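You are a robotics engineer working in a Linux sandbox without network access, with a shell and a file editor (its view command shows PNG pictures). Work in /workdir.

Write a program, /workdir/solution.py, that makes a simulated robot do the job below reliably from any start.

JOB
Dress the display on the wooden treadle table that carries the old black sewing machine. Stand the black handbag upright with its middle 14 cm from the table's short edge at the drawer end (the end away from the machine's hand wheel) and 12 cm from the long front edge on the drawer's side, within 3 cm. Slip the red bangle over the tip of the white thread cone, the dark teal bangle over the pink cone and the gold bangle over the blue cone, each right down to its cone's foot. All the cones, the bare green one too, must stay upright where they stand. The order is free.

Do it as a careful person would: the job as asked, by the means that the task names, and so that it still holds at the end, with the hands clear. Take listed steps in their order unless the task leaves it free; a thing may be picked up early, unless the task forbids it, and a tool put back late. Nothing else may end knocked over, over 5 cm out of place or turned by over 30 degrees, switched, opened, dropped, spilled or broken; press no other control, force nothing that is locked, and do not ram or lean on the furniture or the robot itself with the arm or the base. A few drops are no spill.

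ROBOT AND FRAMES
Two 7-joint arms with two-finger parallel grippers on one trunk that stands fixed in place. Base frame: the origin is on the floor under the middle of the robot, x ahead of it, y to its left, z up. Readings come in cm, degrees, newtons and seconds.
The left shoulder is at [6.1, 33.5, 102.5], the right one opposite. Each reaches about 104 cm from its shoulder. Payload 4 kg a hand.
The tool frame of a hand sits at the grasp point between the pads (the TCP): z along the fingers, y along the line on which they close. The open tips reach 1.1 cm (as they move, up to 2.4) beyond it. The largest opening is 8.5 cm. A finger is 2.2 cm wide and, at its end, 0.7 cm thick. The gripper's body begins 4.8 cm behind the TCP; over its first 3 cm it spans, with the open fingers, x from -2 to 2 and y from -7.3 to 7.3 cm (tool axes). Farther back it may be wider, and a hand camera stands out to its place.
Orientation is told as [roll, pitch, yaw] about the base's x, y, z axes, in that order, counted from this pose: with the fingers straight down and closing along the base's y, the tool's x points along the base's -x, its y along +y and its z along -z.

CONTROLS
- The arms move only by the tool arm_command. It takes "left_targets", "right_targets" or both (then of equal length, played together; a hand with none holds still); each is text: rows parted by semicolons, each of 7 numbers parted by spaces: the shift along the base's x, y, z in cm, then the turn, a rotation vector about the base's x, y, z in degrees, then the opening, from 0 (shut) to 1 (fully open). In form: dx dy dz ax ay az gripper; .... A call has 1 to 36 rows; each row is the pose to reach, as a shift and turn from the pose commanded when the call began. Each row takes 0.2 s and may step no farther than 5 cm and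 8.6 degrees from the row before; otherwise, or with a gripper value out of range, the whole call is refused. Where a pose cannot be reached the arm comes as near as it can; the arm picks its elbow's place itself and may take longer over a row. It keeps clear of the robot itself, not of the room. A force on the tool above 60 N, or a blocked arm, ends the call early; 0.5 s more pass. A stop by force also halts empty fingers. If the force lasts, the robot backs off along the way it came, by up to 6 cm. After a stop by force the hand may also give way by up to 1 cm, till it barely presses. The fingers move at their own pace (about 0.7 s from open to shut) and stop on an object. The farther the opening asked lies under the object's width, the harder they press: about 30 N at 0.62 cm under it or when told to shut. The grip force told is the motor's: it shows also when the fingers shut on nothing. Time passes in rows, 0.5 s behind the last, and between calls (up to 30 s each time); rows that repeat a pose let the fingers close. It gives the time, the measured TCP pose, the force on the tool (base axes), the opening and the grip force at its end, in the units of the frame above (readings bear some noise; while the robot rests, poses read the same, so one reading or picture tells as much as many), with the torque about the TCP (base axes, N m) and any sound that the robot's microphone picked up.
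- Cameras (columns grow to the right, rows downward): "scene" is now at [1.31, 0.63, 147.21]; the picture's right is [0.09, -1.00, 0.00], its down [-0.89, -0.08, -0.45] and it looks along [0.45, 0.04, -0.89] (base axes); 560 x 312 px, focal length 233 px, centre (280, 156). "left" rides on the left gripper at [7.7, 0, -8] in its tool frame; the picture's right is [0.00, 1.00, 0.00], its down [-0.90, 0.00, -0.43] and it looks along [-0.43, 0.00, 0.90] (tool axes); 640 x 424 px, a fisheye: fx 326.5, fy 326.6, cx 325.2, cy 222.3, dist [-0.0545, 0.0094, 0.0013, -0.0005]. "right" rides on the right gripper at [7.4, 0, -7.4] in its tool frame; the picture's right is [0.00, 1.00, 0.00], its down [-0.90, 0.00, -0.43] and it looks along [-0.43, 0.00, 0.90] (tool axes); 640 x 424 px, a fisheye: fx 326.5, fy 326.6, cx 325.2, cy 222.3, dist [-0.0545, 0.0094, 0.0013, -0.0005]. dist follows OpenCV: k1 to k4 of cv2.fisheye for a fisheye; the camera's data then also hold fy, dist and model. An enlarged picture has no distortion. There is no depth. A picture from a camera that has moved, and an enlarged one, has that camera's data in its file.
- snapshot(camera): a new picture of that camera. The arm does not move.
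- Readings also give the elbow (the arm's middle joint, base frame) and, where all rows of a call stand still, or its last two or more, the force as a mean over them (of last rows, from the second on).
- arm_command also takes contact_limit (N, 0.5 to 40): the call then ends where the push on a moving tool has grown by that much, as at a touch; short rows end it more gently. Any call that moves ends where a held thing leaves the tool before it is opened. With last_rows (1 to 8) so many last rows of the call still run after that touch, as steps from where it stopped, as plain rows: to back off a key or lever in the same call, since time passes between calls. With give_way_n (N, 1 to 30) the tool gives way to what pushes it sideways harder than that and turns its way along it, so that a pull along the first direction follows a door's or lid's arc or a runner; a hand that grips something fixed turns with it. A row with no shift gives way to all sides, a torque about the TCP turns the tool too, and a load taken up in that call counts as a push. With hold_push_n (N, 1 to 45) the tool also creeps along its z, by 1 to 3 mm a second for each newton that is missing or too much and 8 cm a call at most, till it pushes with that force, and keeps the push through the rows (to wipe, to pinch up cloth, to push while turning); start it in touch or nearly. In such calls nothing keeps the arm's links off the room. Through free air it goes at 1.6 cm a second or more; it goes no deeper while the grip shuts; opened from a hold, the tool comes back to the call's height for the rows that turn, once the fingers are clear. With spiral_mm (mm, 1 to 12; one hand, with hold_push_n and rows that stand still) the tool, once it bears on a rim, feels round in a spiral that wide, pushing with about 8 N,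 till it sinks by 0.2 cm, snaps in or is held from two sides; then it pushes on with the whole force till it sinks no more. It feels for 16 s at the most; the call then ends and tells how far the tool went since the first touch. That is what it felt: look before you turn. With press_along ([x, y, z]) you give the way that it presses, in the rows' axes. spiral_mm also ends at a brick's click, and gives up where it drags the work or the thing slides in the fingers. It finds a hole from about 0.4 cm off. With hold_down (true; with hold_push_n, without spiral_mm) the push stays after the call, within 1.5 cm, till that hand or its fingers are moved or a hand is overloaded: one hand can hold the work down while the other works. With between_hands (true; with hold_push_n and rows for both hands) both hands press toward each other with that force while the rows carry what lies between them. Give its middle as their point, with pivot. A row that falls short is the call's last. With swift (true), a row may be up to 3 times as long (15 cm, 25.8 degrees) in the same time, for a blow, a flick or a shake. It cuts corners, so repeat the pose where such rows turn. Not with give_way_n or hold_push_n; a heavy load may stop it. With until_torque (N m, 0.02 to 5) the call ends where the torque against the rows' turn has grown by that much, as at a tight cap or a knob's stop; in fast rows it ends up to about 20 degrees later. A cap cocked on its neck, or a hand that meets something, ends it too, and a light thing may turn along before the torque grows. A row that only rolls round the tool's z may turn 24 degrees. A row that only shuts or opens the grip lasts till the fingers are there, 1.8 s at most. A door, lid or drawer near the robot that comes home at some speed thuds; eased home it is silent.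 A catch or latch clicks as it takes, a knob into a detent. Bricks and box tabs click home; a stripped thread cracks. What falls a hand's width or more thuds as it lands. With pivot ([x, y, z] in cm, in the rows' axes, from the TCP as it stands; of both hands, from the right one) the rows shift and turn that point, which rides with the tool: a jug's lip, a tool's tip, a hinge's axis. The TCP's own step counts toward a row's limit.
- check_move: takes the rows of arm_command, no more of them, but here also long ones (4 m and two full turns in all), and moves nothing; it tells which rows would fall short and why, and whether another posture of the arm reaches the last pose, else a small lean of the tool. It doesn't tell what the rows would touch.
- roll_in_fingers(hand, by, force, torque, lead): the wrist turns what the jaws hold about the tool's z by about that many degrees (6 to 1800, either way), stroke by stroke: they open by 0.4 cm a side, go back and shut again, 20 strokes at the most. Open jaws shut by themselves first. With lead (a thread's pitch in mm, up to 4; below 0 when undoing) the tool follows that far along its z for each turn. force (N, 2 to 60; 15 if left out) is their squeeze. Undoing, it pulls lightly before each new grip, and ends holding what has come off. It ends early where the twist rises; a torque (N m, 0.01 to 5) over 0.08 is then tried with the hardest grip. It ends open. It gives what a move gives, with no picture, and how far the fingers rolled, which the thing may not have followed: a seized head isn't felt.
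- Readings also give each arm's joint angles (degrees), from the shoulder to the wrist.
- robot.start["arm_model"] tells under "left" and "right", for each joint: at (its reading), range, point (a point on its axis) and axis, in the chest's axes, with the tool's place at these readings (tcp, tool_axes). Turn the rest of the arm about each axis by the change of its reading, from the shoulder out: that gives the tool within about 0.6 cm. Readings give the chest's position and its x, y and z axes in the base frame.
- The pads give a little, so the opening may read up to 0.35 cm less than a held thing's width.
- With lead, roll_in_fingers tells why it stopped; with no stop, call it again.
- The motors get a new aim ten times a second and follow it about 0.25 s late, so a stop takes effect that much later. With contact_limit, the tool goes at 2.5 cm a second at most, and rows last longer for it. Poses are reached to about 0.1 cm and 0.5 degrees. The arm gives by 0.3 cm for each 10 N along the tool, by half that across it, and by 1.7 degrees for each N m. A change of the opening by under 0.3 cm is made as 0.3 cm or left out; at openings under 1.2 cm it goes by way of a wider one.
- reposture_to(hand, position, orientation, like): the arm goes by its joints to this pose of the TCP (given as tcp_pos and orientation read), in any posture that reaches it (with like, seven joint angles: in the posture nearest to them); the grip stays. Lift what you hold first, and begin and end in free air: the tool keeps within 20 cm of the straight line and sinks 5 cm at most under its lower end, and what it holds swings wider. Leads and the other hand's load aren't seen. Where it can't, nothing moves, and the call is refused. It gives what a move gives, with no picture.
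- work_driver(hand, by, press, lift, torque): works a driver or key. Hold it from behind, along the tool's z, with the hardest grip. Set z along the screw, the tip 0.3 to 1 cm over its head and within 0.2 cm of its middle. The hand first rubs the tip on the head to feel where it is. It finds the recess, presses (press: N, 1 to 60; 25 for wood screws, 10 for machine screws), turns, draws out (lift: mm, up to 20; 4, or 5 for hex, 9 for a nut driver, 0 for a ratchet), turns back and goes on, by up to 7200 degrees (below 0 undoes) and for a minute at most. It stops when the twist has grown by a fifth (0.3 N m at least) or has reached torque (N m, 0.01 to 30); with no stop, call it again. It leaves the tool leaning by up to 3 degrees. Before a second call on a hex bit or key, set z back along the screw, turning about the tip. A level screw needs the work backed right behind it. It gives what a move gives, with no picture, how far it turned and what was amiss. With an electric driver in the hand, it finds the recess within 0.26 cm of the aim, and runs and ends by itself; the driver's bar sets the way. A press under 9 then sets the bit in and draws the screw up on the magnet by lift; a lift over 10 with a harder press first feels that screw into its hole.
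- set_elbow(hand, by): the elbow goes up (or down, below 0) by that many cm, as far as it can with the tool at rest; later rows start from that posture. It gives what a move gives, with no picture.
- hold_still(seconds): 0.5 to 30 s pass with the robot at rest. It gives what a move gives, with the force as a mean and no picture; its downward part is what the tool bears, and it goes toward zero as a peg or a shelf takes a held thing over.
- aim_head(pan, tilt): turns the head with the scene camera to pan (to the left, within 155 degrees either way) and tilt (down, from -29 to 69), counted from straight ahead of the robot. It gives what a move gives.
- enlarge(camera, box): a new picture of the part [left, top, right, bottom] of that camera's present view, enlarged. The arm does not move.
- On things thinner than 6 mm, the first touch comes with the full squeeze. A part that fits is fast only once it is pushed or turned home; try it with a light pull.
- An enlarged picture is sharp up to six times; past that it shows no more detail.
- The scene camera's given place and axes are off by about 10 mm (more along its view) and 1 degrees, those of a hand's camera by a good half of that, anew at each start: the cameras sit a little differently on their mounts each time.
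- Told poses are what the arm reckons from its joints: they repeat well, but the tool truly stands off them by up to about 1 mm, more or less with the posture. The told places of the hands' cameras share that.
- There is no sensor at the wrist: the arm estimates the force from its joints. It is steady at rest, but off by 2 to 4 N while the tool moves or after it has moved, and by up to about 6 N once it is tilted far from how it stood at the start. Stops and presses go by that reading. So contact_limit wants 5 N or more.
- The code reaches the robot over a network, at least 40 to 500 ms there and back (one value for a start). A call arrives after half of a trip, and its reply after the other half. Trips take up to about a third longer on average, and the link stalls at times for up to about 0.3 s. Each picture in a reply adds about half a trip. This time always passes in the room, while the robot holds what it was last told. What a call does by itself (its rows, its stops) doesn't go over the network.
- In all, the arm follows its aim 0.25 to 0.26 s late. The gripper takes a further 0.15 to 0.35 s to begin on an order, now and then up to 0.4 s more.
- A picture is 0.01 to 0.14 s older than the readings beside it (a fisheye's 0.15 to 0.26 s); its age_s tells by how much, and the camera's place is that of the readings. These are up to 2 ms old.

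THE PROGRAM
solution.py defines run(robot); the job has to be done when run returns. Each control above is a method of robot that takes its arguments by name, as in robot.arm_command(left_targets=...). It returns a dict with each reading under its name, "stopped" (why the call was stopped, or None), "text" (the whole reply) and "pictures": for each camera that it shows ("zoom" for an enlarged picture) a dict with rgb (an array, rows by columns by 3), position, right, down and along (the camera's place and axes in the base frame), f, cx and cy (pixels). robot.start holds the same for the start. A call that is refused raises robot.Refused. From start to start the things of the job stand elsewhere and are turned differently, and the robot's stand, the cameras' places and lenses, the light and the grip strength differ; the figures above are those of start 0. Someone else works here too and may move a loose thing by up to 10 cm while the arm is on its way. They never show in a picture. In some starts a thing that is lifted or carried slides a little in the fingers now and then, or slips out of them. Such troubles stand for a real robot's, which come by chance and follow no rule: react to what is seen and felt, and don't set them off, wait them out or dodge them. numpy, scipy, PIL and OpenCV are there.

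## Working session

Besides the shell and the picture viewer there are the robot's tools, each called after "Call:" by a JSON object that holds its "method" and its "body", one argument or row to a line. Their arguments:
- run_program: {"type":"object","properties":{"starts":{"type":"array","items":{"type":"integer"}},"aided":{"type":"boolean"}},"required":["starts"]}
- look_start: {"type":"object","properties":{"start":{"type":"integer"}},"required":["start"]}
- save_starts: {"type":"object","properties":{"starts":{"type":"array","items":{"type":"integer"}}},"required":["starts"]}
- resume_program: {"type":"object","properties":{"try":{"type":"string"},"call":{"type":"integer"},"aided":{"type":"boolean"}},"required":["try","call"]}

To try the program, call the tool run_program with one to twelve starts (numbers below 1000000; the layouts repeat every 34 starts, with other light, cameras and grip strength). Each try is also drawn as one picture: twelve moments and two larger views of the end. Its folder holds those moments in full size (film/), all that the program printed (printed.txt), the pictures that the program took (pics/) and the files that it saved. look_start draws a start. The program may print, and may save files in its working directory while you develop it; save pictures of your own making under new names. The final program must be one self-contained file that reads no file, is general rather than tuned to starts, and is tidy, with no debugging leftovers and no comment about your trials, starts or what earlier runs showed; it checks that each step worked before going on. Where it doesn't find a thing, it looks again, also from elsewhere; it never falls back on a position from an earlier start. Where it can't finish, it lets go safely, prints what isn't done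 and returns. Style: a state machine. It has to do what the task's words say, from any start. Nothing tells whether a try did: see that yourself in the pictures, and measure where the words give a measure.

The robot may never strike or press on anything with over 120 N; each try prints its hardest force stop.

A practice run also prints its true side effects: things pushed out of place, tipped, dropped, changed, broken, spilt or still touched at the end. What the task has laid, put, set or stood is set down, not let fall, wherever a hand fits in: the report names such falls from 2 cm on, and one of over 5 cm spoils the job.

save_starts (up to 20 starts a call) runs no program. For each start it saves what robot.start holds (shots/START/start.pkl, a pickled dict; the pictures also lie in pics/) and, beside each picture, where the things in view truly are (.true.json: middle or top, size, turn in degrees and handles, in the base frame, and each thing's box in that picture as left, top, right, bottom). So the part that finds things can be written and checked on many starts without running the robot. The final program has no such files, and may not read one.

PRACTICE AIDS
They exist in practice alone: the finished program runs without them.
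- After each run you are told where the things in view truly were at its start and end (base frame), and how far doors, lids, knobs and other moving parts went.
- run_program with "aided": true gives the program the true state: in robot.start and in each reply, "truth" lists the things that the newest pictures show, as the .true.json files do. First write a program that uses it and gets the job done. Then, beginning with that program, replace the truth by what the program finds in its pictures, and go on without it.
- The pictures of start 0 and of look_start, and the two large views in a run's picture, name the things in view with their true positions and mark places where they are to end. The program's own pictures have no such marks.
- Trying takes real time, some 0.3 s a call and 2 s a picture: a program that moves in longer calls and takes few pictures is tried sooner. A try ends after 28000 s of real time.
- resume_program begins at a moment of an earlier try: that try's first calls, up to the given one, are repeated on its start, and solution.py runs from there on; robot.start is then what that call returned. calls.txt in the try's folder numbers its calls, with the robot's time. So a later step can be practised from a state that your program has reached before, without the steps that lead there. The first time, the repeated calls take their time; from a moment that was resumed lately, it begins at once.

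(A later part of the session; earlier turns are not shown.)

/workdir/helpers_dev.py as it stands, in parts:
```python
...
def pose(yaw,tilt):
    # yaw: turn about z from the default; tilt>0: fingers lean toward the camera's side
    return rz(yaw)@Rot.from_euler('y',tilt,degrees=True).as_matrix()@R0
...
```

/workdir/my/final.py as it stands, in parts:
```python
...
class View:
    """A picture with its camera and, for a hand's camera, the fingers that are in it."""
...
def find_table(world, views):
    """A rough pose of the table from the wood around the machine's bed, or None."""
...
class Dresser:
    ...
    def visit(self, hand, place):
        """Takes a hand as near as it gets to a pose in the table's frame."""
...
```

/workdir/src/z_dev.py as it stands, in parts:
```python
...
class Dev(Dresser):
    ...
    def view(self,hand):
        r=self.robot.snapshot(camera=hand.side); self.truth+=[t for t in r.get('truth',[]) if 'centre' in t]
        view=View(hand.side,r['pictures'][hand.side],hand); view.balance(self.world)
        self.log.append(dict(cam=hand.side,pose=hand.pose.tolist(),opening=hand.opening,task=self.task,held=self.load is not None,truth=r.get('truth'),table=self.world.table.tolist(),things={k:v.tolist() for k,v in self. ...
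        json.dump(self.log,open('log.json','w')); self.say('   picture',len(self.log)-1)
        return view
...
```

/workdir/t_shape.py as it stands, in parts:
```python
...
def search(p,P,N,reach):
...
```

Call:
{"method": "run_program", "body": {
  "starts": [23,33],
  "aided": true
}}

```text
start 23: the program ran to its end; ended at 257 s after 124 calls; force stops 0; side effects: none; picture: runs/009_start23/film.png
truly, at the start (base frame, cm): quilted handbag middle [40.7, 5.2, 83.7], turned -68.0 degrees; treadle table top top [55.5, 3.5, 76.0], turned -70.0 degrees; bangle middle [42.9, -14.2, 76.9], turned -90.0 degrees; thread cone middle [54.5, -9.9, 81.7], turned 171.0 degrees; bangle middle [46.2, -23.1, 76.9], turned -90.0 degrees; thread cone middle [56.3, -18.9, 81.7], turned -90.0 degrees; bangle middle [49.4, -32.0, 76.9], turned -90.0 degrees; thread cone middle [58.7, -30.7, 81.7], turned 166.0 degrees; thread cone middle [33.9, 29.4, 81.7], turned 101.0 degrees; old sewing machine hand wheel middle [73.9, -13.4, 89.2], turned to -0.0 degrees (shut 0.0, open 360.0)
truly, at the end (base frame, cm): quilted handbag middle [38.4, 22.0, 83.7], turned -158.0 degrees; treadle table top top [55.5, 3.5, 76.0], turned -70.0 degrees; bangle middle [54.5, -9.9, 79.0], turned -113.0 degrees; thread cone middle [54.5, -9.9, 81.7], turned 172.0 degrees; bangle middle [56.3, -18.9, 79.1], turned -20.0 degrees; thread cone middle [56.3, -18.8, 81.7], turned -90.0 degrees; bangle middle [58.7, -30.7, 79.1], turned -115.0 degrees; thread cone middle [58.7, -30.7, 81.7], turned 166.0 degrees; thread cone middle [33.9, 29.4, 81.7], turned 101.0 degrees; old sewing machine hand wheel middle [73.9, -13.4, 89.2], turned to -0.0 degrees (shut 0.0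, open 360.0)
truly, parts that move: old sewing machine hand wheel turns from 0 (shut) to 360 (open) degrees: -0 at the start, -0 to -0 on the way, -0 at the end; treadle table drawer slides from 0 (shut) to 225 (open) mm: 0 at the start, 0 to 0 on the way, 0 at the end; treadle table flywheel turns from 0 (shut) to 360 (open) degrees: -0 at the start, -0 to -0 on the way, -0 at the end
teal, lift ring: it slipped out of the fingers
teal, lift ring: it slipped out of the fingers
red, lift ring: it slipped out of the fingers
The display is dressed.
time 256.4 attempts [1, 2, 3, 1] cpu 19

start 33: the program ran to its end; ended at 159 s after 87 calls; force stops 0; side effects: none; picture: runs/009_start33/film.png
truly, at the start (base frame, cm): quilted handbag middle [48.9, 14.1, 83.7], turned -68.0 degrees; treadle table top top [60.5, 13.5, 76.0], turned -70.0 degrees; bangle middle [54.4, -4.6, 76.9], turned 88.0 degrees; thread cone middle [64.0, 0.7, 81.7], turned 21.0 degrees; bangle middle [54.8, -13.1, 76.9], turned -90.0 degrees; thread cone middle [67.7, -9.0, 81.7], turned 107.0 degrees; bangle middle [58.0, -22.0, 76.9], turned -90.0 degrees; thread cone middle [69.6, -18.9, 81.7], turned -90.0 degrees; thread cone middle [49.9, 32.9, 81.7], turned 161.0 degrees
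truly, at the end (base frame, cm): quilted handbag middle [41.3, 32.8, 83.7], turned -83.0 degrees; treadle table top top [60.5, 13.5, 76.0], turned -70.0 degrees; bangle middle [63.7, 0.8, 79.0], turned 68.0 degrees; thread cone middle [63.7, 0.8, 81.7], turned 22.0 degrees; bangle middle [67.5, -8.9, 79.2], turned -155.0 degrees; thread cone middle [67.5, -8.9, 81.7], turned 107.0 degrees; bangle middle [69.6, -18.9, 79.2], turned -65.0 degrees; thread cone middle [69.6, -18.9, 81.7], turned -90.0 degrees; thread cone middle [49.9, 32.9, 81.7], turned 161.0 degrees; old sewing machine hand wheel middle [78.9, -3.4, 89.2], turned to -0.0 degrees (shut 0.0, open 360.0)
truly, parts that move: treadle table drawer slides from 0 (shut) to 225 (open) mm: 0 at the start, 0 to 0 on the way, 0 at the end; old sewing machine hand wheel turns from 0 (shut) to 360 (open) degrees: -0 at the start, -0 to -0 on the way, -0 at the end; treadle table flywheel turns from 0 (shut) to 360 (open) degrees: -0 at the start, -0 to -0 on the way, -0 at the end
The display is dressed.
time 158.9 attempts [1, 1, 1, 1] cpu 15
```

```bash
cd /workdir && cut -c1-250 runs/009_start23/trace.txt | head -150
```

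```text
   0.0 == survey None
   5.2       l [-22.02  -7.96  32.03] [ -0.  10. 160.] 8.53 [ 12   6   0  95 -10  77  80] [-0.6, 0.4, -0.4]   
   5.2    picture 0
  10.0       l [-15.96 -16.04  29.94] [ -0.  25. 250.] 8.53 [ -5  -5 -52 112  18  55 -56] [0.4, 1.3, -0.1]   
  10.0    picture 1
  14.3       r [ 20.   -13.01  26.99] [  0.  15. -10.] 8.53 [148 -32 121  84  13  75  76] [0.6, -0.9, 0.8]   
  14.3    picture 2
  18.6       r [ 26.01 -20.97  20.98] [  0.  35. -90.] 8.53 [102   0 112 135 -52  22  76] [1.7, 0.0, -0.6]   
  18.6    picture 3
  18.6     bag[ -6.7 -13.2   0. ] e0.07/0.1 white[12.2 -5.4  0. ] e0.03/0.1 pink[21.2 -6.8  0. ] e0.03/0.1 blue[33.2 -8.5 -0. ] e0.04/0.1 green[-31.9 -11.3  -0. ] e0.14/0.1 red[ 12.2 -17.7   0. ] e0.07/0.0 teal[ 21.7 -17.7   0. ] e0.07/0.0 gold[ 31.2
  18.6    errors {'left': array([ 0.64, -0.14, -0.47,  0.05, -0.64,  0.6 ]), 'right': array([-0.55, -0.34,  0.4 , -0.39, -0.36, -0.52]), 'scene': array([0., 0., 0., 0., 0., 0.])} table [ 55.42   3.36  76.03   0.     0.   -70.18]
  18.6 == choose None
  31.1       r [ 42.   -18.03  31.98] [  0.  35. -90.] 8.53 [100  -8 124 106 -25  47  59] [-0.5, -0.7, 0.7]   
  31.1 == reach_bag bag
  34.6       l [ -6.77 -13.12  25.72] [  0.  -0. 182.] 8.53 [  7  28 -50  86  21  77  10] [-0.6, 0.1, 0.7]   
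  34.6    picture 4
  34.6     bag[ -6.7 -13.1   0. ] e0.10/0.1 white[12.2 -5.4  0. ] e0.03/0.1 pink[21.2 -6.8  0. ] e0.03/0.1 blue[33.2 -8.5 -0. ] e0.04/0.1 green[-31.9 -11.3  -0. ] e0.14/0.1 red[ 12.2 -17.7   0. ] e0.07/0.0 teal[ 21.7 -17.7   0. ] e0.07/0.0 gold[ 31.2
  36.9       l [ -6.63 -13.2   20.23] [ -0.  -0. 182.] 8.53 [  7  31 -49  92  25  68   7] [0.4, 0.9, 0.2]   
  36.9    picture 5
  36.9     bag[ -6.5 -13.1   0. ] e0.27/0.1 white[12.2 -5.4  0. ] e0.03/0.1 pink[21.2 -6.8  0. ] e0.03/0.1 blue[33.2 -8.5 -0. ] e0.04/0.1 green[-31.9 -11.3  -0. ] e0.14/0.1 red[ 12.2 -17.7   0. ] e0.07/0.0 teal[ 21.7 -17.7   0. ] e0.07/0.0 gold[ 31.2
  39.4       l [ -6.54 -13.12  17.67] [ -0.   0. 182.] 8.53 [  8  33 -48  95  26  64   6] [-1.2, 1.3, 0.1]   
  42.1       l [ -6.38 -13.14  13.71] [  0.  -0. 182.] 8.53 [ 10  36 -45  98  29  59   3] [-0.6, 0.3, -0.1]   
  42.1 == carry_bag bag
  44.8       l [ -6.44 -13.16  13.73] [  0.  -0. 182.] 7.01 [ 10  36 -45  98  29  59   4] [-0.6, 0.7, -0.2]   
  46.9       l [ -6.45 -13.09  15.22] [  0.  -0. 182.] 7.01 [  9  35 -46  96  28  61   4] [-0.7, 0.9, -4.8]   
  50.6       l [-15.73 -11.03  15.21] [  0.  -0. 137.] 7.01 [-13  33 -62 108  34  60  50] [-0.4, -1.0, -4.5]   
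  54.2       l [-23.17 -10.03  15.26] [ 0. -0. 92.] 7.01 [-32  38 -79 116  43  64  92] [0.4, 0.4, -4.9]   
  54.2 == lower_load bag
  56.5       l [-23.21 -10.02  14.03] [ 0. -0. 92.] 7.01 [-31  39 -77 117  44  62  91] [-1.9, 0.3, -3.6] stopped in row 7 (left hand): the force on the tool changed by as much as was asked; the commanded pose now lies on the row's line, as far along 
  56.5 == let_go bag
  59.0       l [-23.21 -10.01  14.02] [ 0. -0. 92.] 8.53 [-31  39 -77 117  44  62  91] [-1.8, 0.8, -0.4]   
  59.0 == withdraw bag
  61.9       l [-23.2  -10.1   29.01] [ 0. -0. 92.] 8.53 [-42  30 -92  99  30  84 103] [-1.2, -0.3, -1.0]   
  61.9    picture 6
  61.9     bag[-23.2  -9.7   0. ] e0.08/0.1 white[12.2 -5.4  0. ] e0.03/0.1 pink[21.2 -6.8  0. ] e0.03/0.1 blue[33.2 -8.5 -0. ] e0.04/0.1 green[-31.9 -11.3  -0. ] e0.14/0.1 red[ 12.2 -17.7   0. ] e0.07/0.0 teal[ 21.7 -17.7   0. ] e0.07/0.0 gold[ 31.2
  61.9 == choose bag
  65.1       l [-36.   -15.94  41.93] [ -0.  10. 130.] 8.53 [ -88   28 -122   89   14  105   87] [0.1, -1.1, 0.6]   
  65.1 == reach_ring teal
  73.0       r [ 21.3  -17.95  16.07] [   0.   48. -145.] 8.03 [  91   35   60  130   46   23 -116] [0.3, 1.2, -1.5]   
  73.0    picture 7
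  73.0     bag[-23.2  -9.7   0. ] e0.08/0.1 white[12.2 -5.4  0. ] e0.03/0.1 pink[21.2 -6.8  0. ] e0.03/0.1 blue[33.2 -8.5 -0. ] e0.04/0.1 green[-31.9 -11.3  -0. ] e0.14/0.1 red[ 12.2 -17.7   0. ] e0.07/0.0 teal[ 21.7 -17.7   0. ] e0.12/0.0 gold[ 31.2
  75.8       r [ 21.36 -17.95   5.14] [  -0.   48. -145.] 8.0 [  88   60   59  134   41    0 -127] [-0.6, 0.2, -1.4]   
  75.8    picture 8
  75.8     bag[-23.2  -9.7   0. ] e0.08/0.1 white[12.2 -5.4  0. ] e0.03/0.1 pink[21.2 -6.8  0. ] e0.03/0.1 blue[33.2 -8.5 -0. ] e0.04/0.1 green[-31.9 -11.3  -0. ] e0.14/0.1 red[ 12.2 -17.7   0. ] e0.07/0.0 teal[ 21.7 -17.7   0. ] e0.12/0.0 gold[ 31.2
  79.1       r [ 21.27 -18.01   2.2 ] [   0.   48. -145.] 8.0 [  88   65   58  133   38   -3 -128] [0.4, 0.3, -1.1]   
  79.1 == lift_ring teal
  81.8       r [ 21.28 -18.03   2.21] [   0.   48. -145.] 6.88 [  88   65   58  133   38   -3 -128] [0.4, 0.4, -1.1]   
  84.2       r [ 21.25 -18.09  10.06] [   0.   48. -145.] 0.0 [  89   48   59  133   45   10 -124] [0.8, 0.5, -2.0] stopped in row 6 (right hand): the held thing left the tool; the commanded pose is now the measured one  
  84.2 !!  Trouble('it slipped out of the fingers')
  84.2 == let_go teal
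  87.3       r [ 21.24 -18.09  10.04] [   0.   48. -145.] 7.84 [  89   48   59  133   45   10 -124] [1.0, 0.6, -1.8]   
  87.3 == withdraw teal
  89.4       r [ 21.22 -18.05  18.02] [   0.   48. -145.] 7.84 [  92   31   61  129   45   27 -114] [-1.1, 0.9, -1.6]   
  89.4    picture 9
  89.4     bag[-23.2  -9.7   0. ] e0.08/0.1 white[12.2 -5.4  0. ] e0.03/0.1 pink[21.2 -6.8  0. ] e0.03/0.1 blue[33.2 -8.5 -0. ] e0.04/0.1 green[-31.9 -11.3  -0. ] e0.14/0.1 red[ 12.2 -17.7   0. ] e0.07/0.0 teal[ 21.6 -17.    0. ] e0.19/0.0 gold[ 31.2
  89.4 == choose teal
  89.4 == reach_ring teal
  92.2       r [ 21.24 -17.3   16.07] [   0.   48. -145.] 8.15 [  90   36   59  129   45   23 -115] [-0.5, 0.7, -2.2]   
  92.2    picture 10
  92.2     bag[-23.2  -9.7   0. ] e0.08/0.1 white[12.2 -5.4  0. ] e0.03/0.1 pink[21.2 -6.8  0. ] e0.03/0.1 blue[33.2 -8.5 -0. ] e0.04/0.1 green[-31.9 -11.3  -0. ] e0.14/0.1 red[ 12.2 -17.7   0. ] e0.07/0.0 teal[ 21.6 -17.   -0. ] e0.19/0.0 gold[ 31.2
  95.1       r [ 21.27 -17.32   5.18] [  -0.   48. -145.] 8.15 [  87   59   59  132   40    1 -125] [-1.4, 0.6, -1.7]   
  95.1    picture 11
  95.1     bag[-23.2  -9.7   0. ] e0.08/0.1 white[12.2 -5.4  0. ] e0.03/0.1 pink[21.2 -6.8  0. ] e0.03/0.1 blue[33.2 -8.5 -0. ] e0.04/0.1 green[-31.9 -11.3  -0. ] e0.14/0.1 red[ 12.2 -17.7   0. ] e0.07/0.0 teal[ 21.6 -17.   -0. ] e0.15/0.0 gold[ 31.2
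  98.5       r [ 21.25 -17.26   2.17] [  -0.   48. -145.] 8.15 [  87   66   57  132   37   -2 -126] [0.7, 1.0, -1.9]   
  98.5 == lift_ring teal
 101.1       r [ 21.22 -17.27   2.19] [  -0.   48. -145.] 6.88 [  87   66   57  132   37   -2 -126] [0.9, 1.2, -1.8]   
 102.9       r [ 21.24 -17.29   8.34] [  -0.   48. -145.] 5.64 [  88   52   59  132   45    7 -125] [0.1, -0.2, -2.0] stopped in row 5 (right hand): the held thing left the tool; the commanded pose is now the measured one  
 102.9 !!  Trouble('it slipped out of the fingers')
 102.9 == let_go teal
 105.8       r [ 21.23 -17.24   8.35] [  -0.   48. -145.] 7.84 [  88   52   59  132   45    7 -125] [-0.1, -0.5, -1.8]   
 105.8 == withdraw teal
 108.0       r [ 21.27 -17.29  17.95] [  -0.   48. -145.] 7.84 [  91   32   60  128   45   26 -114] [-0.7, 0.9, -1.4]   
 108.0    picture 12
 108.0     bag[-23.2  -9.7   0. ] e0.08/0.1 white[12.2 -5.4  0. ] e0.03/0.1 pink[21.2 -6.8  0. ] e0.03/0.1 blue[33.2 -8.5 -0. ] e0.04/0.1 green[-31.9 -11.3  -0. ] e0.14/0.1 red[ 12.2 -17.7   0. ] e0.07/0.0 teal[ 21.3 -17.3   0. ] e0.17/0.0 gold[ 31.2
 108.0 == choose teal
 108.0 == reach_ring teal
 112.1       r [ 20.93 -17.54  16.19] [  -0.   48. -150.] 8.12 [  89   36   57  126   40   29 -115] [-1.4, 0.9, -1.2]   
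 112.1    picture 13
 112.1     bag[-23.2  -9.7   0. ] e0.08/0.1 white[12.2 -5.4  0. ] e0.03/0.1 pink[21.2 -6.8  0. ] e0.03/0.1 blue[33.2 -8.5 -0. ] e0.04/0.1 green[-31.9 -11.3  -0. ] e0.14/0.1 red[ 12.2 -17.7   0. ] e0.07/0.0 teal[ 21.3 -17.3   0. ] e0.18/0.0 gold[ 31.2
 115.0       r [ 20.98 -17.55   5.09] [   0.   48. -150.] 8.12 [  85   56   53  128   35   10 -124] [0.6, 0.5, -2.3]   
 115.0    picture 14
 115.0     bag[-23.2  -9.7   0. ] e0.08/0.1 white[12.2 -5.4  0. ] e0.03/0.1 pink[21.2 -6.8  0. ] e0.03/0.1 blue[33.2 -8.5 -0. ] e0.04/0.1 green[-31.9 -11.3  -0. ] e0.14/0.1 red[ 12.2 -17.7   0. ] e0.07/0.0 teal[ 21.4 -17.3  -0. ] e0.15/0.0 gold[ 31.2
 118.0       r [ 20.99 -17.55   2.22] [   0.   48. -150.] 8.12 [  84   62   52  128   33    7 -125] [-0.1, -0.3, -1.0]   
 118.0 == lift_ring teal
 120.5       r [ 20.98 -17.56   2.17] [   0.   48. -150.] 6.91 [  84   62   52  128   33    7 -125] [-0.7, 1.1, -1.1]   
 123.8       r [ 20.92 -17.58  15.75] [   0.   48. -150.] 6.91 [  88   36   56  126   40   29 -116] [-0.5, 0.4, -2.4]   
 123.8    picture 15
 123.8     bag[-23.2  -9.7   0. ] e0.08/0.1 white[12.2 -5.4  0. ] e0.03/0.1 pink[21.2 -6.8  0. ] e0.03/0.1 blue[33.2 -8.5 -0. ] e0.04/0.1 green[-31.9 -11.3  -0. ] e0.14/0.1 red[ 12.2 -17.7   0. ] e0.07/0.0 teal[ 21.3 -17.4  13.6] e0.13/0.0 gold[ 31.2
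 123.8 == carry_ring teal
 128.9       r [21.44 -7.2  15.81] [ -0.  48. -75.] 6.88 [ 51  47  78 132  70 -74 -57] [0.9, -1.7, 1.4]   
 128.9    picture 16
 128.9     bag[-23.2  -9.7   0. ] e0.08/0.1 white[12.2 -5.4  0. ] e0.03/0.1 pink[21.2 -6.8  0. ] e0.03/0.1 blue[33.2 -8.5 -0. ] e0.04/0.1 green[-31.9 -11.3  -0. ] e0.14/0.1 red[ 12.2 -17.7   0. ] e0.07/0.0 teal[21.3 -6.6 13.6] e0.01/0.0 gold[ 31.2 -1
 128.9 == thread_ring teal
 131.1       r [21.32 -7.28 15.81] [ -0.  48. -75.] 6.88 [ 52  47  78 132  70 -74 -57] [0.4, -1.5, 0.6]   
 136.4       r [21.42 -7.33  5.34] [  0.  48. -75.] 6.88 [ 44  63  64 135  52 -84 -46] [2.2, -0.5, -1.0]   
 138.7       r [21.37 -7.32  4.45] [  0.  48. -75.] 6.88 [ 43  64  63 135  51 -84 -45] [0.0, 0.1, 1.4] stopped in row 7 (right hand): the force on the tool changed by as much as was asked; the commanded pose now lies on the row's line, as far along a
 138.7    picture 17
 138.7     bag[-23.2  -9.7   0. ] e0.08/0.1 white[12.2 -5.4  0. ] e0.03/0.1 pink[21.2 -6.8  0. ] e0.11/0.1 blue[33.2 -8.5 -0. ] e0.04/0.1 green[-31.9 -11.3  -0. ] e0.14/0.1 red[ 12.2 -17.7   0. ] e0.07/0.0 teal[21.1 -6.7  2.3] e0.14/0.1 gold[ 31.2 -1
 138.7 == let_go teal
 142.0       r [21.37 -7.32  4.46] [ -0.  48. -75.] 7.81 [ 43  64  63 134  52 -84 -45] [-0.1, 0.2, 0.9]   
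 142.0 == withdraw teal
 144.7       r [21.44 -7.35 17.97] [ -0.  48. -75.] 7.81 [ 53  42  79 130  75 -71 -60] [1.0, -1.3, -0.3]   
 144.7    picture 18
 144.7     bag[-23.2  -9.7   0. ] e0.08/0.1 white[12.2 -5.4  0. ] e0.03/0.1 pink[21.2 -6.8  0. ] e0.11/0.1 blue[33.2 -8.5 -0. ] e0.04/0.1 green[-31.9 -11.3  -0. ] e0.14/0.1 red[ 12.2 -17.7   0. ] e0.07/0.0 teal[21.2 -6.8  2.2] e0.08/-0.0 gold[ 31.2 -
 144.7 == choose teal
 144.7 == reach_ring red
 154.2       r [ 11.89 -18.13  16.11] [  -0.   48. -125.] 8.09 [ 63  22   4 134 -98 -45  33] [0.6, 0.7, -0.9]   
 154.2    picture 19
 154.2     bag[-23.2  -9.7   0. ] e0.08/0.1 white[12.2 -5.4  0. ] e0.03/0.1 pink[21.2 -6.8  0. ] e0.11/0.1 blue[33.2 -8.5 -0. ] e0.04/0.1 green[-31.9 -11.3  -0. ] e0.14/0.1 red[ 12.2 -17.8   0. ] e0.07/0.0 teal[21.2 -6.8  2.2] e0.08/-0.0 gold[ 31.2 -
 157.0       r [ 12.04 -18.16   5.11] [   0.   48. -125.] 8.09 [ 63  43   3 137 -76 -46   0] [-0.2, 1.0, -2.1]   
 157.0    picture 20
 157.0     bag[-23.2  -9.7   0. ] e0.08/0.1 white[12.2 -5.4  0. ] e0.03/0.1 pink[21.2 -6.8  0. ] e0.11/0.1 blue[33.2 -8.5 -0. ] e0.04/0.1 green[-31.9 -11.3  -0. ] e0.14/0.1 red[ 12.2 -17.8   0. ] e0.08/0.0 teal[21.2 -6.8  2.2] e0.08/-0.0 gold[ 31.2 -
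 160.1       r [ 11.95 -18.18   2.15] [  -0.   48. -125.] 8.09 [ 62  49   2 137 -71 -48  -8] [0.3, -0.6, -1.4]   
 160.1 == lift_ring red
 162.6       r [ 11.96 -18.2    2.18] [  -0.   48. -125.] 6.91 [ 62  49   2 137 -71 -48  -8] [0.4, -0.4, -1.3]   
 164.2       r [ 11.92 -18.21   7.69] [  -0.   48. -125.] 5.27 [ 64  38   4 137 -80 -44   6] [0.2, 0.7, -1.7] stopped in row 5 (right hand): the held thing left the tool; the commanded pose is now the measured one  
 164.2 !!  Trouble('it slipped out of the fingers')
 164.2 == let_go red
 167.1       r [ 11.89 -18.21   7.69] [  -0.   48. -125.] 7.87 [ 64  38   4 137 -80 -44   6] [0.1, 0.7, -1.7]   
 167.1 == withdraw red
 169.5       r [ 11.95 -18.28  17.97] [  -0.   48. -125.] 7.87 [  64   19    4  133 -103  -46   39] [1.7, 0.5, -1.6]   
 169.5    picture 21
 169.5     bag[-23.2  -9.7   0. ] e0.08/0.1 white[12.2 -5.4  0. ] e0.03/0.1 pink[21.2 -6.8  0. ] e0.11/0.1 blue[33.2 -8.5 -0. ] e0.04/0.1 green[-31.9 -11.3  -0. ] e0.14/0.1 red[ 12.  -17.8   0. ] e0.11/0.0 teal[21.2 -6.8  2.2] e0.08/-0.0 gold[ 31.2 -
 169.5 == choose red
 169.5 == reach_ring red
 172.4       r [ 11.76 -18.1   16.13] [  -0.   48. -125.] 7.87 [ 64  22   5 134 -99 -45  34] [-0.5, 0.4, -1.2]   
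 172.4    picture 22
 172.4     bag[-23.2  -9.7   0. ] e0.08/0.1 white[12.2 -5.4  0. ] e0.03/0.1 pink[21.2 -6.8  0. ] e0.11/0.1 blue[33.2 -8.5 -0. ] e0.04/0.1 green[-31.9 -11.3  -0. ] e0.14/0.1 red[ 12.1 -17.8   0. ] e0.11/0.0 teal[21.2 -6.8  2.2] e0.08/-0.0 gold[ 31.2 -
 175.2       r [ 11.78 -18.13   5.16] [   0.   48. -125.] 7.87 [ 64  43   4 137 -76 -45   0] [0.2, 0.8, -1.8]   
 175.2    picture 23
 175.2     bag[-23.2  -9.7   0. ] e0.08/0.1 white[12.2 -5.4  0. ] e0.03/0.1 pink[21.2 -6.8  0. ] e0.11/0.1 blue[33.2 -8.5 -0. ] e0.04/0.1 green[-31.9 -11.3  -0. ] e0.14/0.1 red[ 12.1 -17.8   0. ] e0.11/0.0 teal[21.2 -6.8  2.2] e0.08/-0.0 gold[ 31.2 -
 178.4       r [ 11.84 -18.11   2.18] [  -0.   48. -125.] 7.87 [ 63  49   3 137 -70 -47  -8] [0.4, -0.3, -2.4]   
 178.4 == lift_ring red
 181.1       r [ 11.81 -18.11   2.22] [  -0.   48. -125.] 6.91 [ 63  49   3 137 -70 -47  -8] [0.3, -0.1, -2.4]   
 184.4       r [ 11.82 -18.2   15.73] [  -0.   48. -125.] 6.88 [ 65  22   6 134 -98 -44  32] [1.3, -0.7, -1.6]   
 184.4    picture 24
 184.4     bag[-23.2  -9.7   0. ] e0.08/0.1 white[12.2 -5.4  0. ] e0.03/0.1 pink[21.2 -6.8  0. ] e0.11/0.1 blue[33.2 -8.5 -0. ] e0.04/0.1 green[-31.9 -11.3  -0. ] e0.14/0.1 red[ 12.  -17.8  13.1] e0.06/-0.1 teal[21.2 -6.8  2.2] e0.08/-0.0 gold[ 31.2 
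 184.4 == carry_ring red
 188.8       r [11.86 -5.63 16.31] [   0.   48. -145.] 6.88 [  55   37    6  100 -123  -56   55] [-0.3, 1.5, -3.3]   
 188.8    picture 25
 188.8     bag[-23.2  -9.7   0. ] e0.08/0.1 white[12.2 -5.4  0. ] e0.03/0.1 pink[21.2 -6.8  0. ] e0.11/0.1 blue[33.2 -8.5 -0. ] e0.04/0.1 green[-31.9 -11.3  -0. ] e0.14/0.1 red[12.2 -5.4 13.7] e0.11/-0.1 teal[21.2 -6.8  2.2] e0.08/-0.0 gold[ 31.2 -17
 188.8 == thread_ring red
 191.1       r [11.73 -5.59 16.29] [   0.   48. -145.] 6.88 [  55   37    6  100 -123  -56   55] [-0.1, 1.8, -3.3]   
 194.4       r [11.83 -5.63 10.57] [   0.   48. -144.] 6.88 [  57   44    8  102 -119  -51   48] [0.1, -0.1, -1.5]   
 197.5       r [11.79 -5.58  5.76] [   0.   48. -145.] 6.88 [  57   49    9  102 -116  -47   41] [-0.7, 0.0, -3.0]   
 200.0       r [11.78 -5.68  4.66] [   0.   48. -145.] 6.88 [  57   51    9  102 -115  -46   39] [-0.2, 0.1, -1.4] stopped in row 8 (right hand): the force on the tool changed by as much as was asked; the commanded pose now lies on the row's line, as
 200.0    picture 26
 200.0     bag[-23.2  -9.7   0. ] e0.08/0.1 white[12.2 -5.4  0. ] e0.03/0.1 pink[21.2 -6.8  0. ] e0.11/0.1 blue[33.2 -8.5 -0. ] e0.04/0.1 green[-31.9 -11.3  -0. ] e0.14/0.1 red[12.1 -5.5  2. ] e0.11/-0.0 teal[21.2 -6.8  2.2] e0.08/-0.0 gold[ 31.2 -17
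 200.0 == let_go red
 203.3       r [11.78 -5.68  4.66] [   0.   48. -145.] 7.87 [  57   51    9  102 -115  -46   39] [-0.4, 0.2, -1.8]   
```

View /workdir/runs/009_start23/film.png

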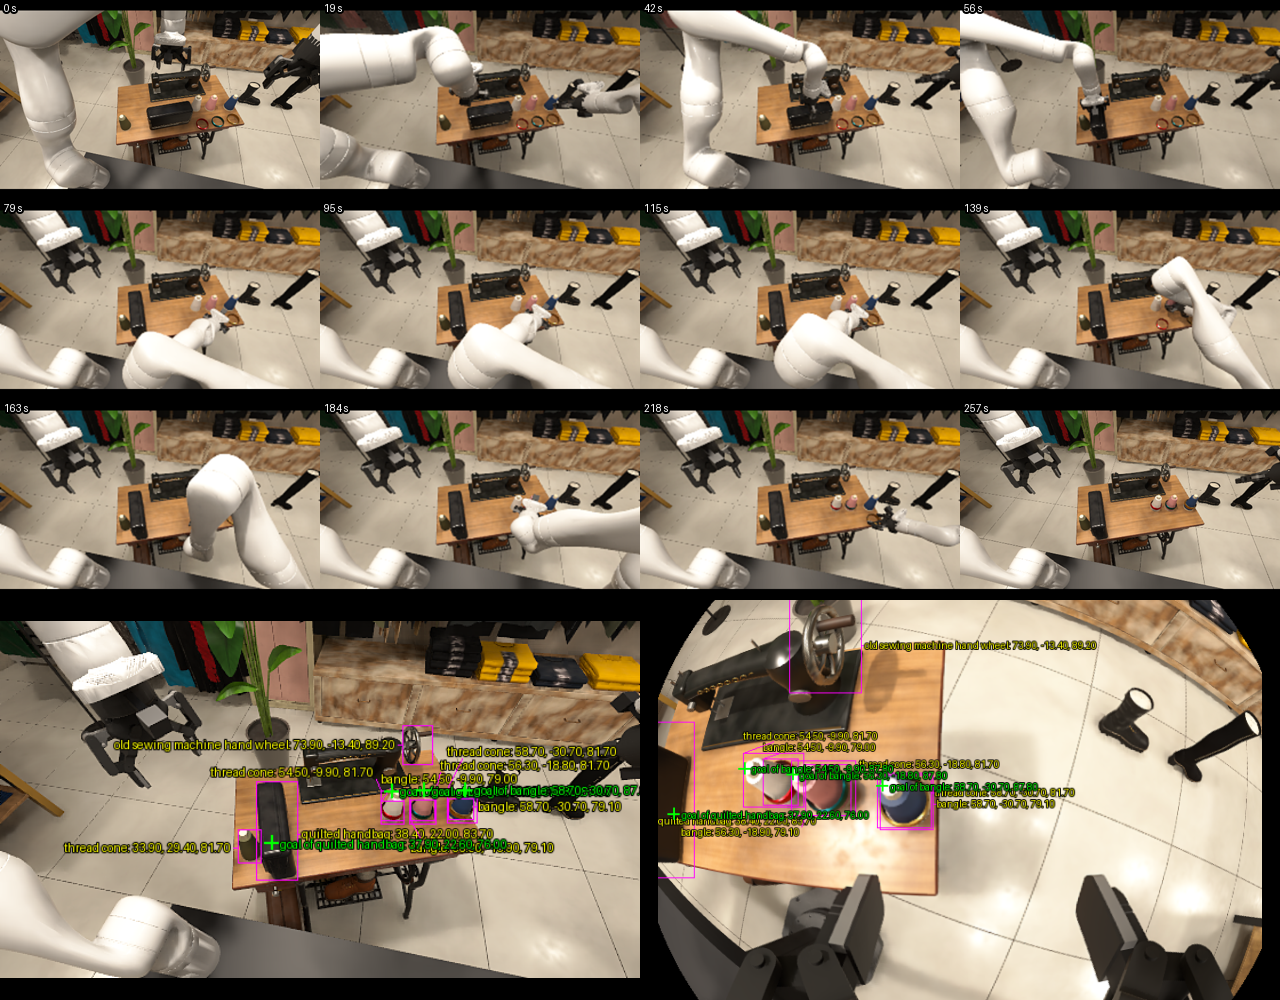

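```bash
cd /workdir && cat > tr.py <<'EOF'
import sys,re
# compact trace: only changed estimates
last={}
for l in open(sys.argv[1]+'/trace.txt'):
    l=l.rstrip()
    if ' bag' in l and 'white' in l and '==' not in l:
        items=re.findall(r'(\w+)(:MISSING|\[[^\]]*\](?: e\S+)?(?: TILT\S+)?)',l)
        out=[]
        for n,v in items:
            key=v.split(']')[0].replace('-0. ',' 0. ')
            if last.get(n)!=key or 'TILT' in v or re.search(r' e(0\.[5-9]|[1-9])',v): out.append(n+re.sub(r' +',' ',v))
            last[n]=key
        print('        ->',' '.join(out))
    else:
        l=re.sub(r' +',' ',l); l=re.sub(r'stopped in row (\d+) \(\w+ hand\): (.{32}).*?(\[|$)',r'STOP\1 \2',l)
        if len(sys.argv)>2 and re.match(r' ?[\d.]+ [lr] \[',l) and 'STOP' not in l and 'row' not in l: continue
        print(l[:230])
EOF
python3 tr.py runs/009_start33
```

```text
 0.0 == survey None
 5.0 l [-22. -8.03 32. ] [ -0. 10. 160.] 8.53 [-31 13 -33 89 -3 80 88] [-2.1, 0.6, 0.0]
 5.0 picture 0
 9.1 l [-15.97 -16. 29.98] [ 0. 25. 250.] 8.53 [-39 -15 -50 116 -8 49 -10] [-1.8, 0.2, -1.6]
 9.1 picture 1
 12.7 r [ 19.95 -13.01 26.99] [ 0. 15. -10.] 8.53 [-11 42 -56 68 20 79 62] [-0.1, -1.5, -0.8]
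 12.7 picture 2
 16.3 r [ 26.08 -21. 20.97] [ 0. 35. -90.] 8.53 [ -8 9 -27 126 11 11 -6] [0.1, -0.7, 1.5]
 16.3 picture 3
        -> bag[ -4.5 -10.4 0. ] e0.06/-0.1 white[13.2 -0.9 0. ] e0.14/-0.1 pink[23.6 -0.7 0. ] e0.18/-0.1 blue[33.6 -2.3 0. ] e0.29/-0.1 green[-21.9 -3.1 -0. ] e0.10/-0.1 red[ 14.9 -11.8 0. ] e0.10/-0.2 teal[ 23. -14.3 0. ] e0.16/-0.2 gold[ 32.4 -14.3 -0. ] e0.20/-0.2
 16.3 errors {'left': array([ 0.06, 0.14, 0.06, -0.33, 0.15, -0.26]), 'right': array([ 0.84, -0.45, 0.81, 0.34, 0.03, -0.24]), 'scene': array([0., 0., 0., 0., 0., 0.])} table [ 60.34 13.45 75.82 0. -0. -69.63]
 16.3 == choose None
 27.4 r [ 41.99 -18.04 32.02] [ -0. 35. -90.] 8.53 [-43 12 -42 100 -10 38 31] [0.4, 0.5, 0.0]
 27.4 == reach_bag bag
 30.7 l [ -4.56 -10.4 25.7 ] [ 0. -0. 182.] 8.53 [ -9 34 -56 81 28 80 20] [-1.6, -0.5, -1.5]
 30.7 picture 4
        -> bag[ -4.5 -10.6 0. ] e0.16/-0.1
 32.4 l [ -4.53 -10.66 20.19] [ 0. -0. 182.] 8.53 [ -8 36 -54 88 30 71 17] [-1.3, 1.7, 1.8]
 32.4 picture 5
        -> bag[ -3.7 -10.6 0. ] e0.87/-0.1
 34.2 l [ -3.69 -10.68 17.72] [ 0. 0. 182.] 8.53 [ -7 39 -53 89 33 69 15] [-2.1, -0.7, -1.4]
 36.8 l [ -3.77 -10.58 13.67] [ 0. 0. 182.] 8.53 [ -6 41 -51 93 35 63 13] [-1.3, 1.2, -0.7]
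 36.8 == carry_bag bag
 39.2 l [ -3.77 -10.56 13.7 ] [ 0. 0. 182.] 6.99 [ -6 41 -51 93 35 63 14] [-1.3, 1.3, -0.6]
 41.0 l [ -3.77 -10.57 15.22] [ 0. 0. 182.] 6.99 [ -6 40 -52 92 34 65 14] [-2.9, 0.7, -6.2]
 45.2 l [-15.08 -12.2 15.16] [ 0. 0. 182.] 6.99 [-25 32 -56 108 31 58 22] [-2.3, -1.0, -5.6]
 49.0 l [-24. -11.41 15.21] [ 0. -0. 167.] 6.99 [-44 31 -64 114 33 57 46] [-2.4, -0.1, -4.7]
 49.0 == lower_load bag
 51.2 l [-24.01 -11.41 13.72] [ 0. -0. 167.] 6.99 [-42 32 -62 115 35 54 44] [-1.7, 0.6, -3.2] STOP8 the force on the tool changed by
 51.2 == let_go bag
 53.5 l [-24.01 -11.42 13.72] [ 0. -0. 167.] 8.53 [-42 32 -62 115 35 54 44] [-1.7, 0.8, -0.9]
 53.5 == withdraw bag
 56.1 l [-24.04 -11.45 29.06] [ -0. 0. 167.] 8.53 [-55 21 -76 97 21 78 58] [-2.0, 1.1, -1.6]
 56.1 picture 6
        -> bag[-24.7 -11.3 0. ] e0.17/-0.1
 56.1 == choose bag
 58.7 l [-35.97 -16.02 41.92] [ -0. 10. 130.] 8.53 [ -85 30 -106 80 20 109 103] [-1.5, 1.3, -2.2]
 58.7 == reach_ring teal
 61.7 r [ 23.39 -14.48 16.14] [ 0. 48. -30.] 8.03 [-40 53 -61 102 -4 32 82] [2.0, -1.5, 1.2]
 61.7 picture 7
        -> teal[ 22.9 -14.2 0. ] e0.22/-0.2
 63.8 r [ 23.23 -14.46 5.09] [ -0. 48. -30.] 8.03 [-36 65 -55 104 1 22 87] [1.6, -1.7, 1.1]
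 63.8 picture 8
        -> 
 66.2 r [ 23.44 -14.46 2.18] [ 0. 48. -30.] 8.03 [-36 69 -54 104 2 19 88] [1.7, -1.0, 0.6]
 66.2 == lift_ring teal
 68.7 r [ 23.42 -14.47 2.19] [ 0. 48. -30.] 6.89 [-36 69 -54 104 2 19 88] [1.8, -1.4, 0.7]
 71.7 r [ 23.45 -14.43 15.8 ] [ 0. 48. -30.] 6.89 [-40 54 -61 102 -3 32 81] [0.8, -1.7, -0.9]
 71.7 picture 9
        -> teal[ 23. -13.9 13.6] e0.31/-0.2
 71.7 == carry_ring teal
 75.4 r [23.5 -1.18 15.82] [ -0. 48. -95.] 6.89 [ 12 36 -18 107 -57 -19 55] [-0.7, -1.1, 0.9]
 75.4 picture 10
        -> teal[23.7 -0.5 13.6] e0.25/-0.1
 75.4 == thread_ring teal
 77.0 r [23.4 -1.42 15.76] [ -0. 48. -95.] 6.89 [ 12 36 -18 107 -56 -19 55] [0.0, -0.9, 0.1]
 82.0 r [23.46 -1.5 5.39] [ 0. 48. -95.] 6.89 [ 6 51 -27 110 -37 -35 42] [0.2, -1.0, 0.7]
 84.3 r [23.38 -1.49 4.46] [ -0. 48. -95.] 6.89 [ 7 53 -27 110 -36 -36 41] [0.0, -0.9, 1.5] STOP8 the force on the tool changed by
 84.3 picture 11
        -> teal[23.5 -0.8 2.3] e0.26/-0.2
 84.3 == let_go teal
 86.8 r [23.38 -1.49 4.46] [ -0. 48. -95.] 7.88 [ 7 53 -27 110 -36 -36 41] [-0.1, -0.6, 0.9]
 86.8 == withdraw teal
 89.2 r [23.37 -1.46 18. ] [ -0. 48. -95.] 7.88 [ 16 33 -12 106 -63 -14 59] [0.0, -0.4, 0.5]
 89.2 picture 12
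        -> teal[23.5 -0.8 2.2] e0.27/-0.3
 89.2 == choose teal
 89.2 == reach_ring red
 91.6 r [ 14.88 -12.23 16.11] [ 0. 48. -90.] 7.88 [ 17 29 -27 125 -51 -32 42] [1.3, -0.9, 0.5]
 91.6 picture 13
        -> red[ 14.9 -11.6 0. ] e0.22/-0.2
 93.8 r [ 14.92 -12.11 5.18] [ 0. 48. -90.] 7.88 [ 16 49 -29 128 -34 -50 30] [-0.7, -1.4, 0.5]
 93.8 picture 14
        -> red[ 15. -11.6 0. ] e0.27/-0.2
 96.3 r [ 14.88 -12.05 2.13] [ 0. 48. -90.] 7.88 [ 16 54 -28 127 -31 -54 28] [-0.3, 0.0, 0.8]
 96.3 == lift_ring red
 98.7 r [ 14.96 -12.06 2.12] [ 0. 48. -90.] 6.97 [ 16 54 -28 127 -30 -55 28] [0.0, -0.9, -0.5]
 101.7 r [ 14.91 -12.03 15.79] [ 0. 48. -90.] 6.97 [ 16 30 -28 125 -50 -32 42] [0.2, -1.3, 0.8]
 101.7 picture 15
        -> red[ 15.1 -11.5 13.6] e0.29/-0.3
 101.7 == carry_ring red
 104.8 r [13.02 -1.28 15.67] [ 0. 48. -110.] 6.97 [ 33 41 -18 96 -90 -42 65] [-1.2, -2.0, -0.2]
 104.8 picture 16
        -> red[13.3 -0.8 13.5] e0.34/-0.2
 104.8 == thread_ring red
 106.4 r [12.89 -1.35 15.69] [ 0. 48. -110.] 6.97 [ 33 41 -18 97 -90 -42 65] [-1.5, -1.3, 0.6]
 111.5 r [13. -1.39 5.34] [ 0. 48. -110.] 6.97 [ 34 52 -16 99 -73 -42 45] [-0.4, -1.0, -0.2]
 113.9 r [12.91 -1.36 4.27] [ 0. 48. -110.] 6.97 [ 35 54 -15 99 -72 -43 43] [-0.2, -0.8, 1.3] STOP9 the force on the tool changed by
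 113.9 picture 17
        -> red[13.2 -0.9 2.1] e0.34/-0.3
 113.9 == let_go red
 116.6 r [12.88 -1.45 4.28] [ 0. 48. -110.] 7.8 [ 35 54 -15 99 -72 -43 43] [-0.1, -0.6, 0.4]
 116.6 == withdraw red
 119.0 r [12.8 -1.42 18. ] [ 0. 48. -110.] 7.8 [ 33 39 -18 96 -95 -42 70] [-0.4, -1.2, -0.2]
 119.0 picture 18
        -> red[13.1 -1. 2.2] e0.23/-0.1
 119.0 == choose red
 119.0 == reach_ring gold
 122.0 r [ 32.41 -14.77 16.11] [ 0. 48. -90.] 8.11 [-29 32 -46 130 -26 -24 46] [0.0, -1.5, 0.8]
 122.0 picture 19
        -> gold[ 32.5 -14.3 -0. ] e0.23/-0.2
 124.1 r [ 32.59 -14.78 5.15] [ -0. 48. -90.] 8.11 [-26 54 -43 133 -15 -45 46] [-0.6, -1.3, 0.9]
 124.1 picture 20
        -> gold[ 32.6 -14.3 -0. ] e0.31/-0.2
 126.7 r [ 32.6 -14.66 2.19] [ -0. 48. -90.] 8.11 [-24 59 -41 132 -12 -49 46] [0.3, -1.5, 2.1]
 126.7 == lift_ring gold
 128.9 r [ 32.59 -14.68 2.23] [ -0. 48. -90.] 6.97 [-24 59 -41 132 -12 -49 46] [0.3, -1.2, 1.6]
 131.9 r [ 32.57 -14.71 15.72] [ -0. 48. -90.] 6.97 [-30 33 -47 130 -25 -24 46] [0.5, -0.7, 0.5]
 131.9 picture 21
        -> gold[ 32.7 -14.3 13.5] e0.34/-0.2
 131.9 == carry_ring gold
 135.2 r [33.82 -2.73 15.82] [ 0. 48. -65.] 6.97 [-32 49 -48 98 -7 10 59] [-0.7, -1.7, 0.4]
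 135.2 picture 22
        -> gold[33.8 -2.3 13.6] e0.27/-0.2
 135.2 == thread_ring gold
 136.7 r [33.61 -2.69 15.81] [ 0. 48. -65.] 6.97 [-32 49 -48 98 -7 10 58] [0.0, -2.1, 0.6]
 141.8 r [33.52 -2.73 5.44] [ 0. 48. -65.] 6.97 [-31 62 -47 100 -2 -1 62] [0.0, -1.2, -1.1]
 143.9 r [33.59 -2.72 4.45] [ 0. 48. -65.] 6.97 [-31 63 -47 100 -2 -2 63] [0.2, -1.5, 2.7] STOP8 the force on the tool changed by
 143.9 picture 23
        -> gold[33.5 -2.3 2.2] e0.30/-0.3
 143.9 == let_go gold
 146.4 r [33.6 -2.72 4.45] [ 0. 48. -65.] 7.8 [-31 63 -47 100 -2 -2 63] [-0.2, -1.5, 2.0]
 146.4 == withdraw gold
 148.8 r [33.63 -2.71 18.03] [ 0. 48. -65.] 7.8 [-32 47 -49 97 -6 13 56] [0.3, -0.4, 1.3]
 148.8 picture 24
        -> gold[33.5 -2.4 2.2] e0.22/-0.3
 148.8 == choose gold
 148.8 == look_round gold
 151.6 r [ 25.99 -21. 20.95] [ 0. 35. -90.] 7.8 [ 16 8 -1 126 -8 11 10] [0.1, -0.1, 0.2]
 151.6 picture 25
 154.0 l [-21.95 -8. 31.97] [ 0. 10. 160.] 8.53 [-54 28 -77 87 18 83 68] [-2.4, 2.0, -1.5]
 154.0 picture 26
        -> 
 154.0 errors {'left': array([ 0.06, 0.14, 0.06, -0.33, 0.15, -0.26]), 'right': array([ 0.84, -0.45, 0.81, 0.34, 0.03, -0.24]), 'scene': array([0., 0., 0., 0., 0., 0.])} table [ 60.34 13.45 75.82 0. -0. -69.63]
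 154.0 == choose None
 154.0 == finish None
 156.7 l [-36.09 -16.02 42.02] [ 0. 10. 130.] 8.53 [ -86 30 -106 80 20 109 104] [-1.3, 1.6, 0.1]
 158.9 r [ 41.98 -18.02 31.95] [ 0. 35. -90.] 7.8 [-11 9 -3 102 -24 41 44] [-0.4, -0.2, 0.2]
```

```bash
cd /workdir && cat my/final.py src/z_dev.py > solution.py && cat >> solution.py <<'EOF'
LP=[(-22,-8,32,0,10,160),(-16,-16,30,0,25,250),(-8,-10,30,0,10,100)]
RP=[(20,-13,27,0,15,-10),(22,-10,22,0,25,20),(24,-13,17,0,48,-35),(24,-14,18,0,48,-90),(26,-21,21,0,35,-90),(20,-12,18,0,48,-145),(24,-8,24,0,25,-170),(22,-7,27,0,25,-90)]
def run(robot):
    np.set_printoptions(precision=2,suppress=True,linewidth=200)
    d=Dev(robot); w=d.world; P=robot.start['pictures']
    views=[View(h.side,P[h.side],h) for h in (d.left,d.right)]
    w.table=find_table(w,views+[View('scene',P['scene'])])
    json.dump(dict(left=d.left.pose.tolist(),right=d.right.pose.tolist(),truth=robot.start['truth']),open('start.json','w'))
    for p in (LP[2],LP[0],LP[1]): d.visit(d.left,p); d.view(d.left)
    for p in RP: d.visit(d.right,p); d.view(d.right)
EOF
```

```text
(no output)
```

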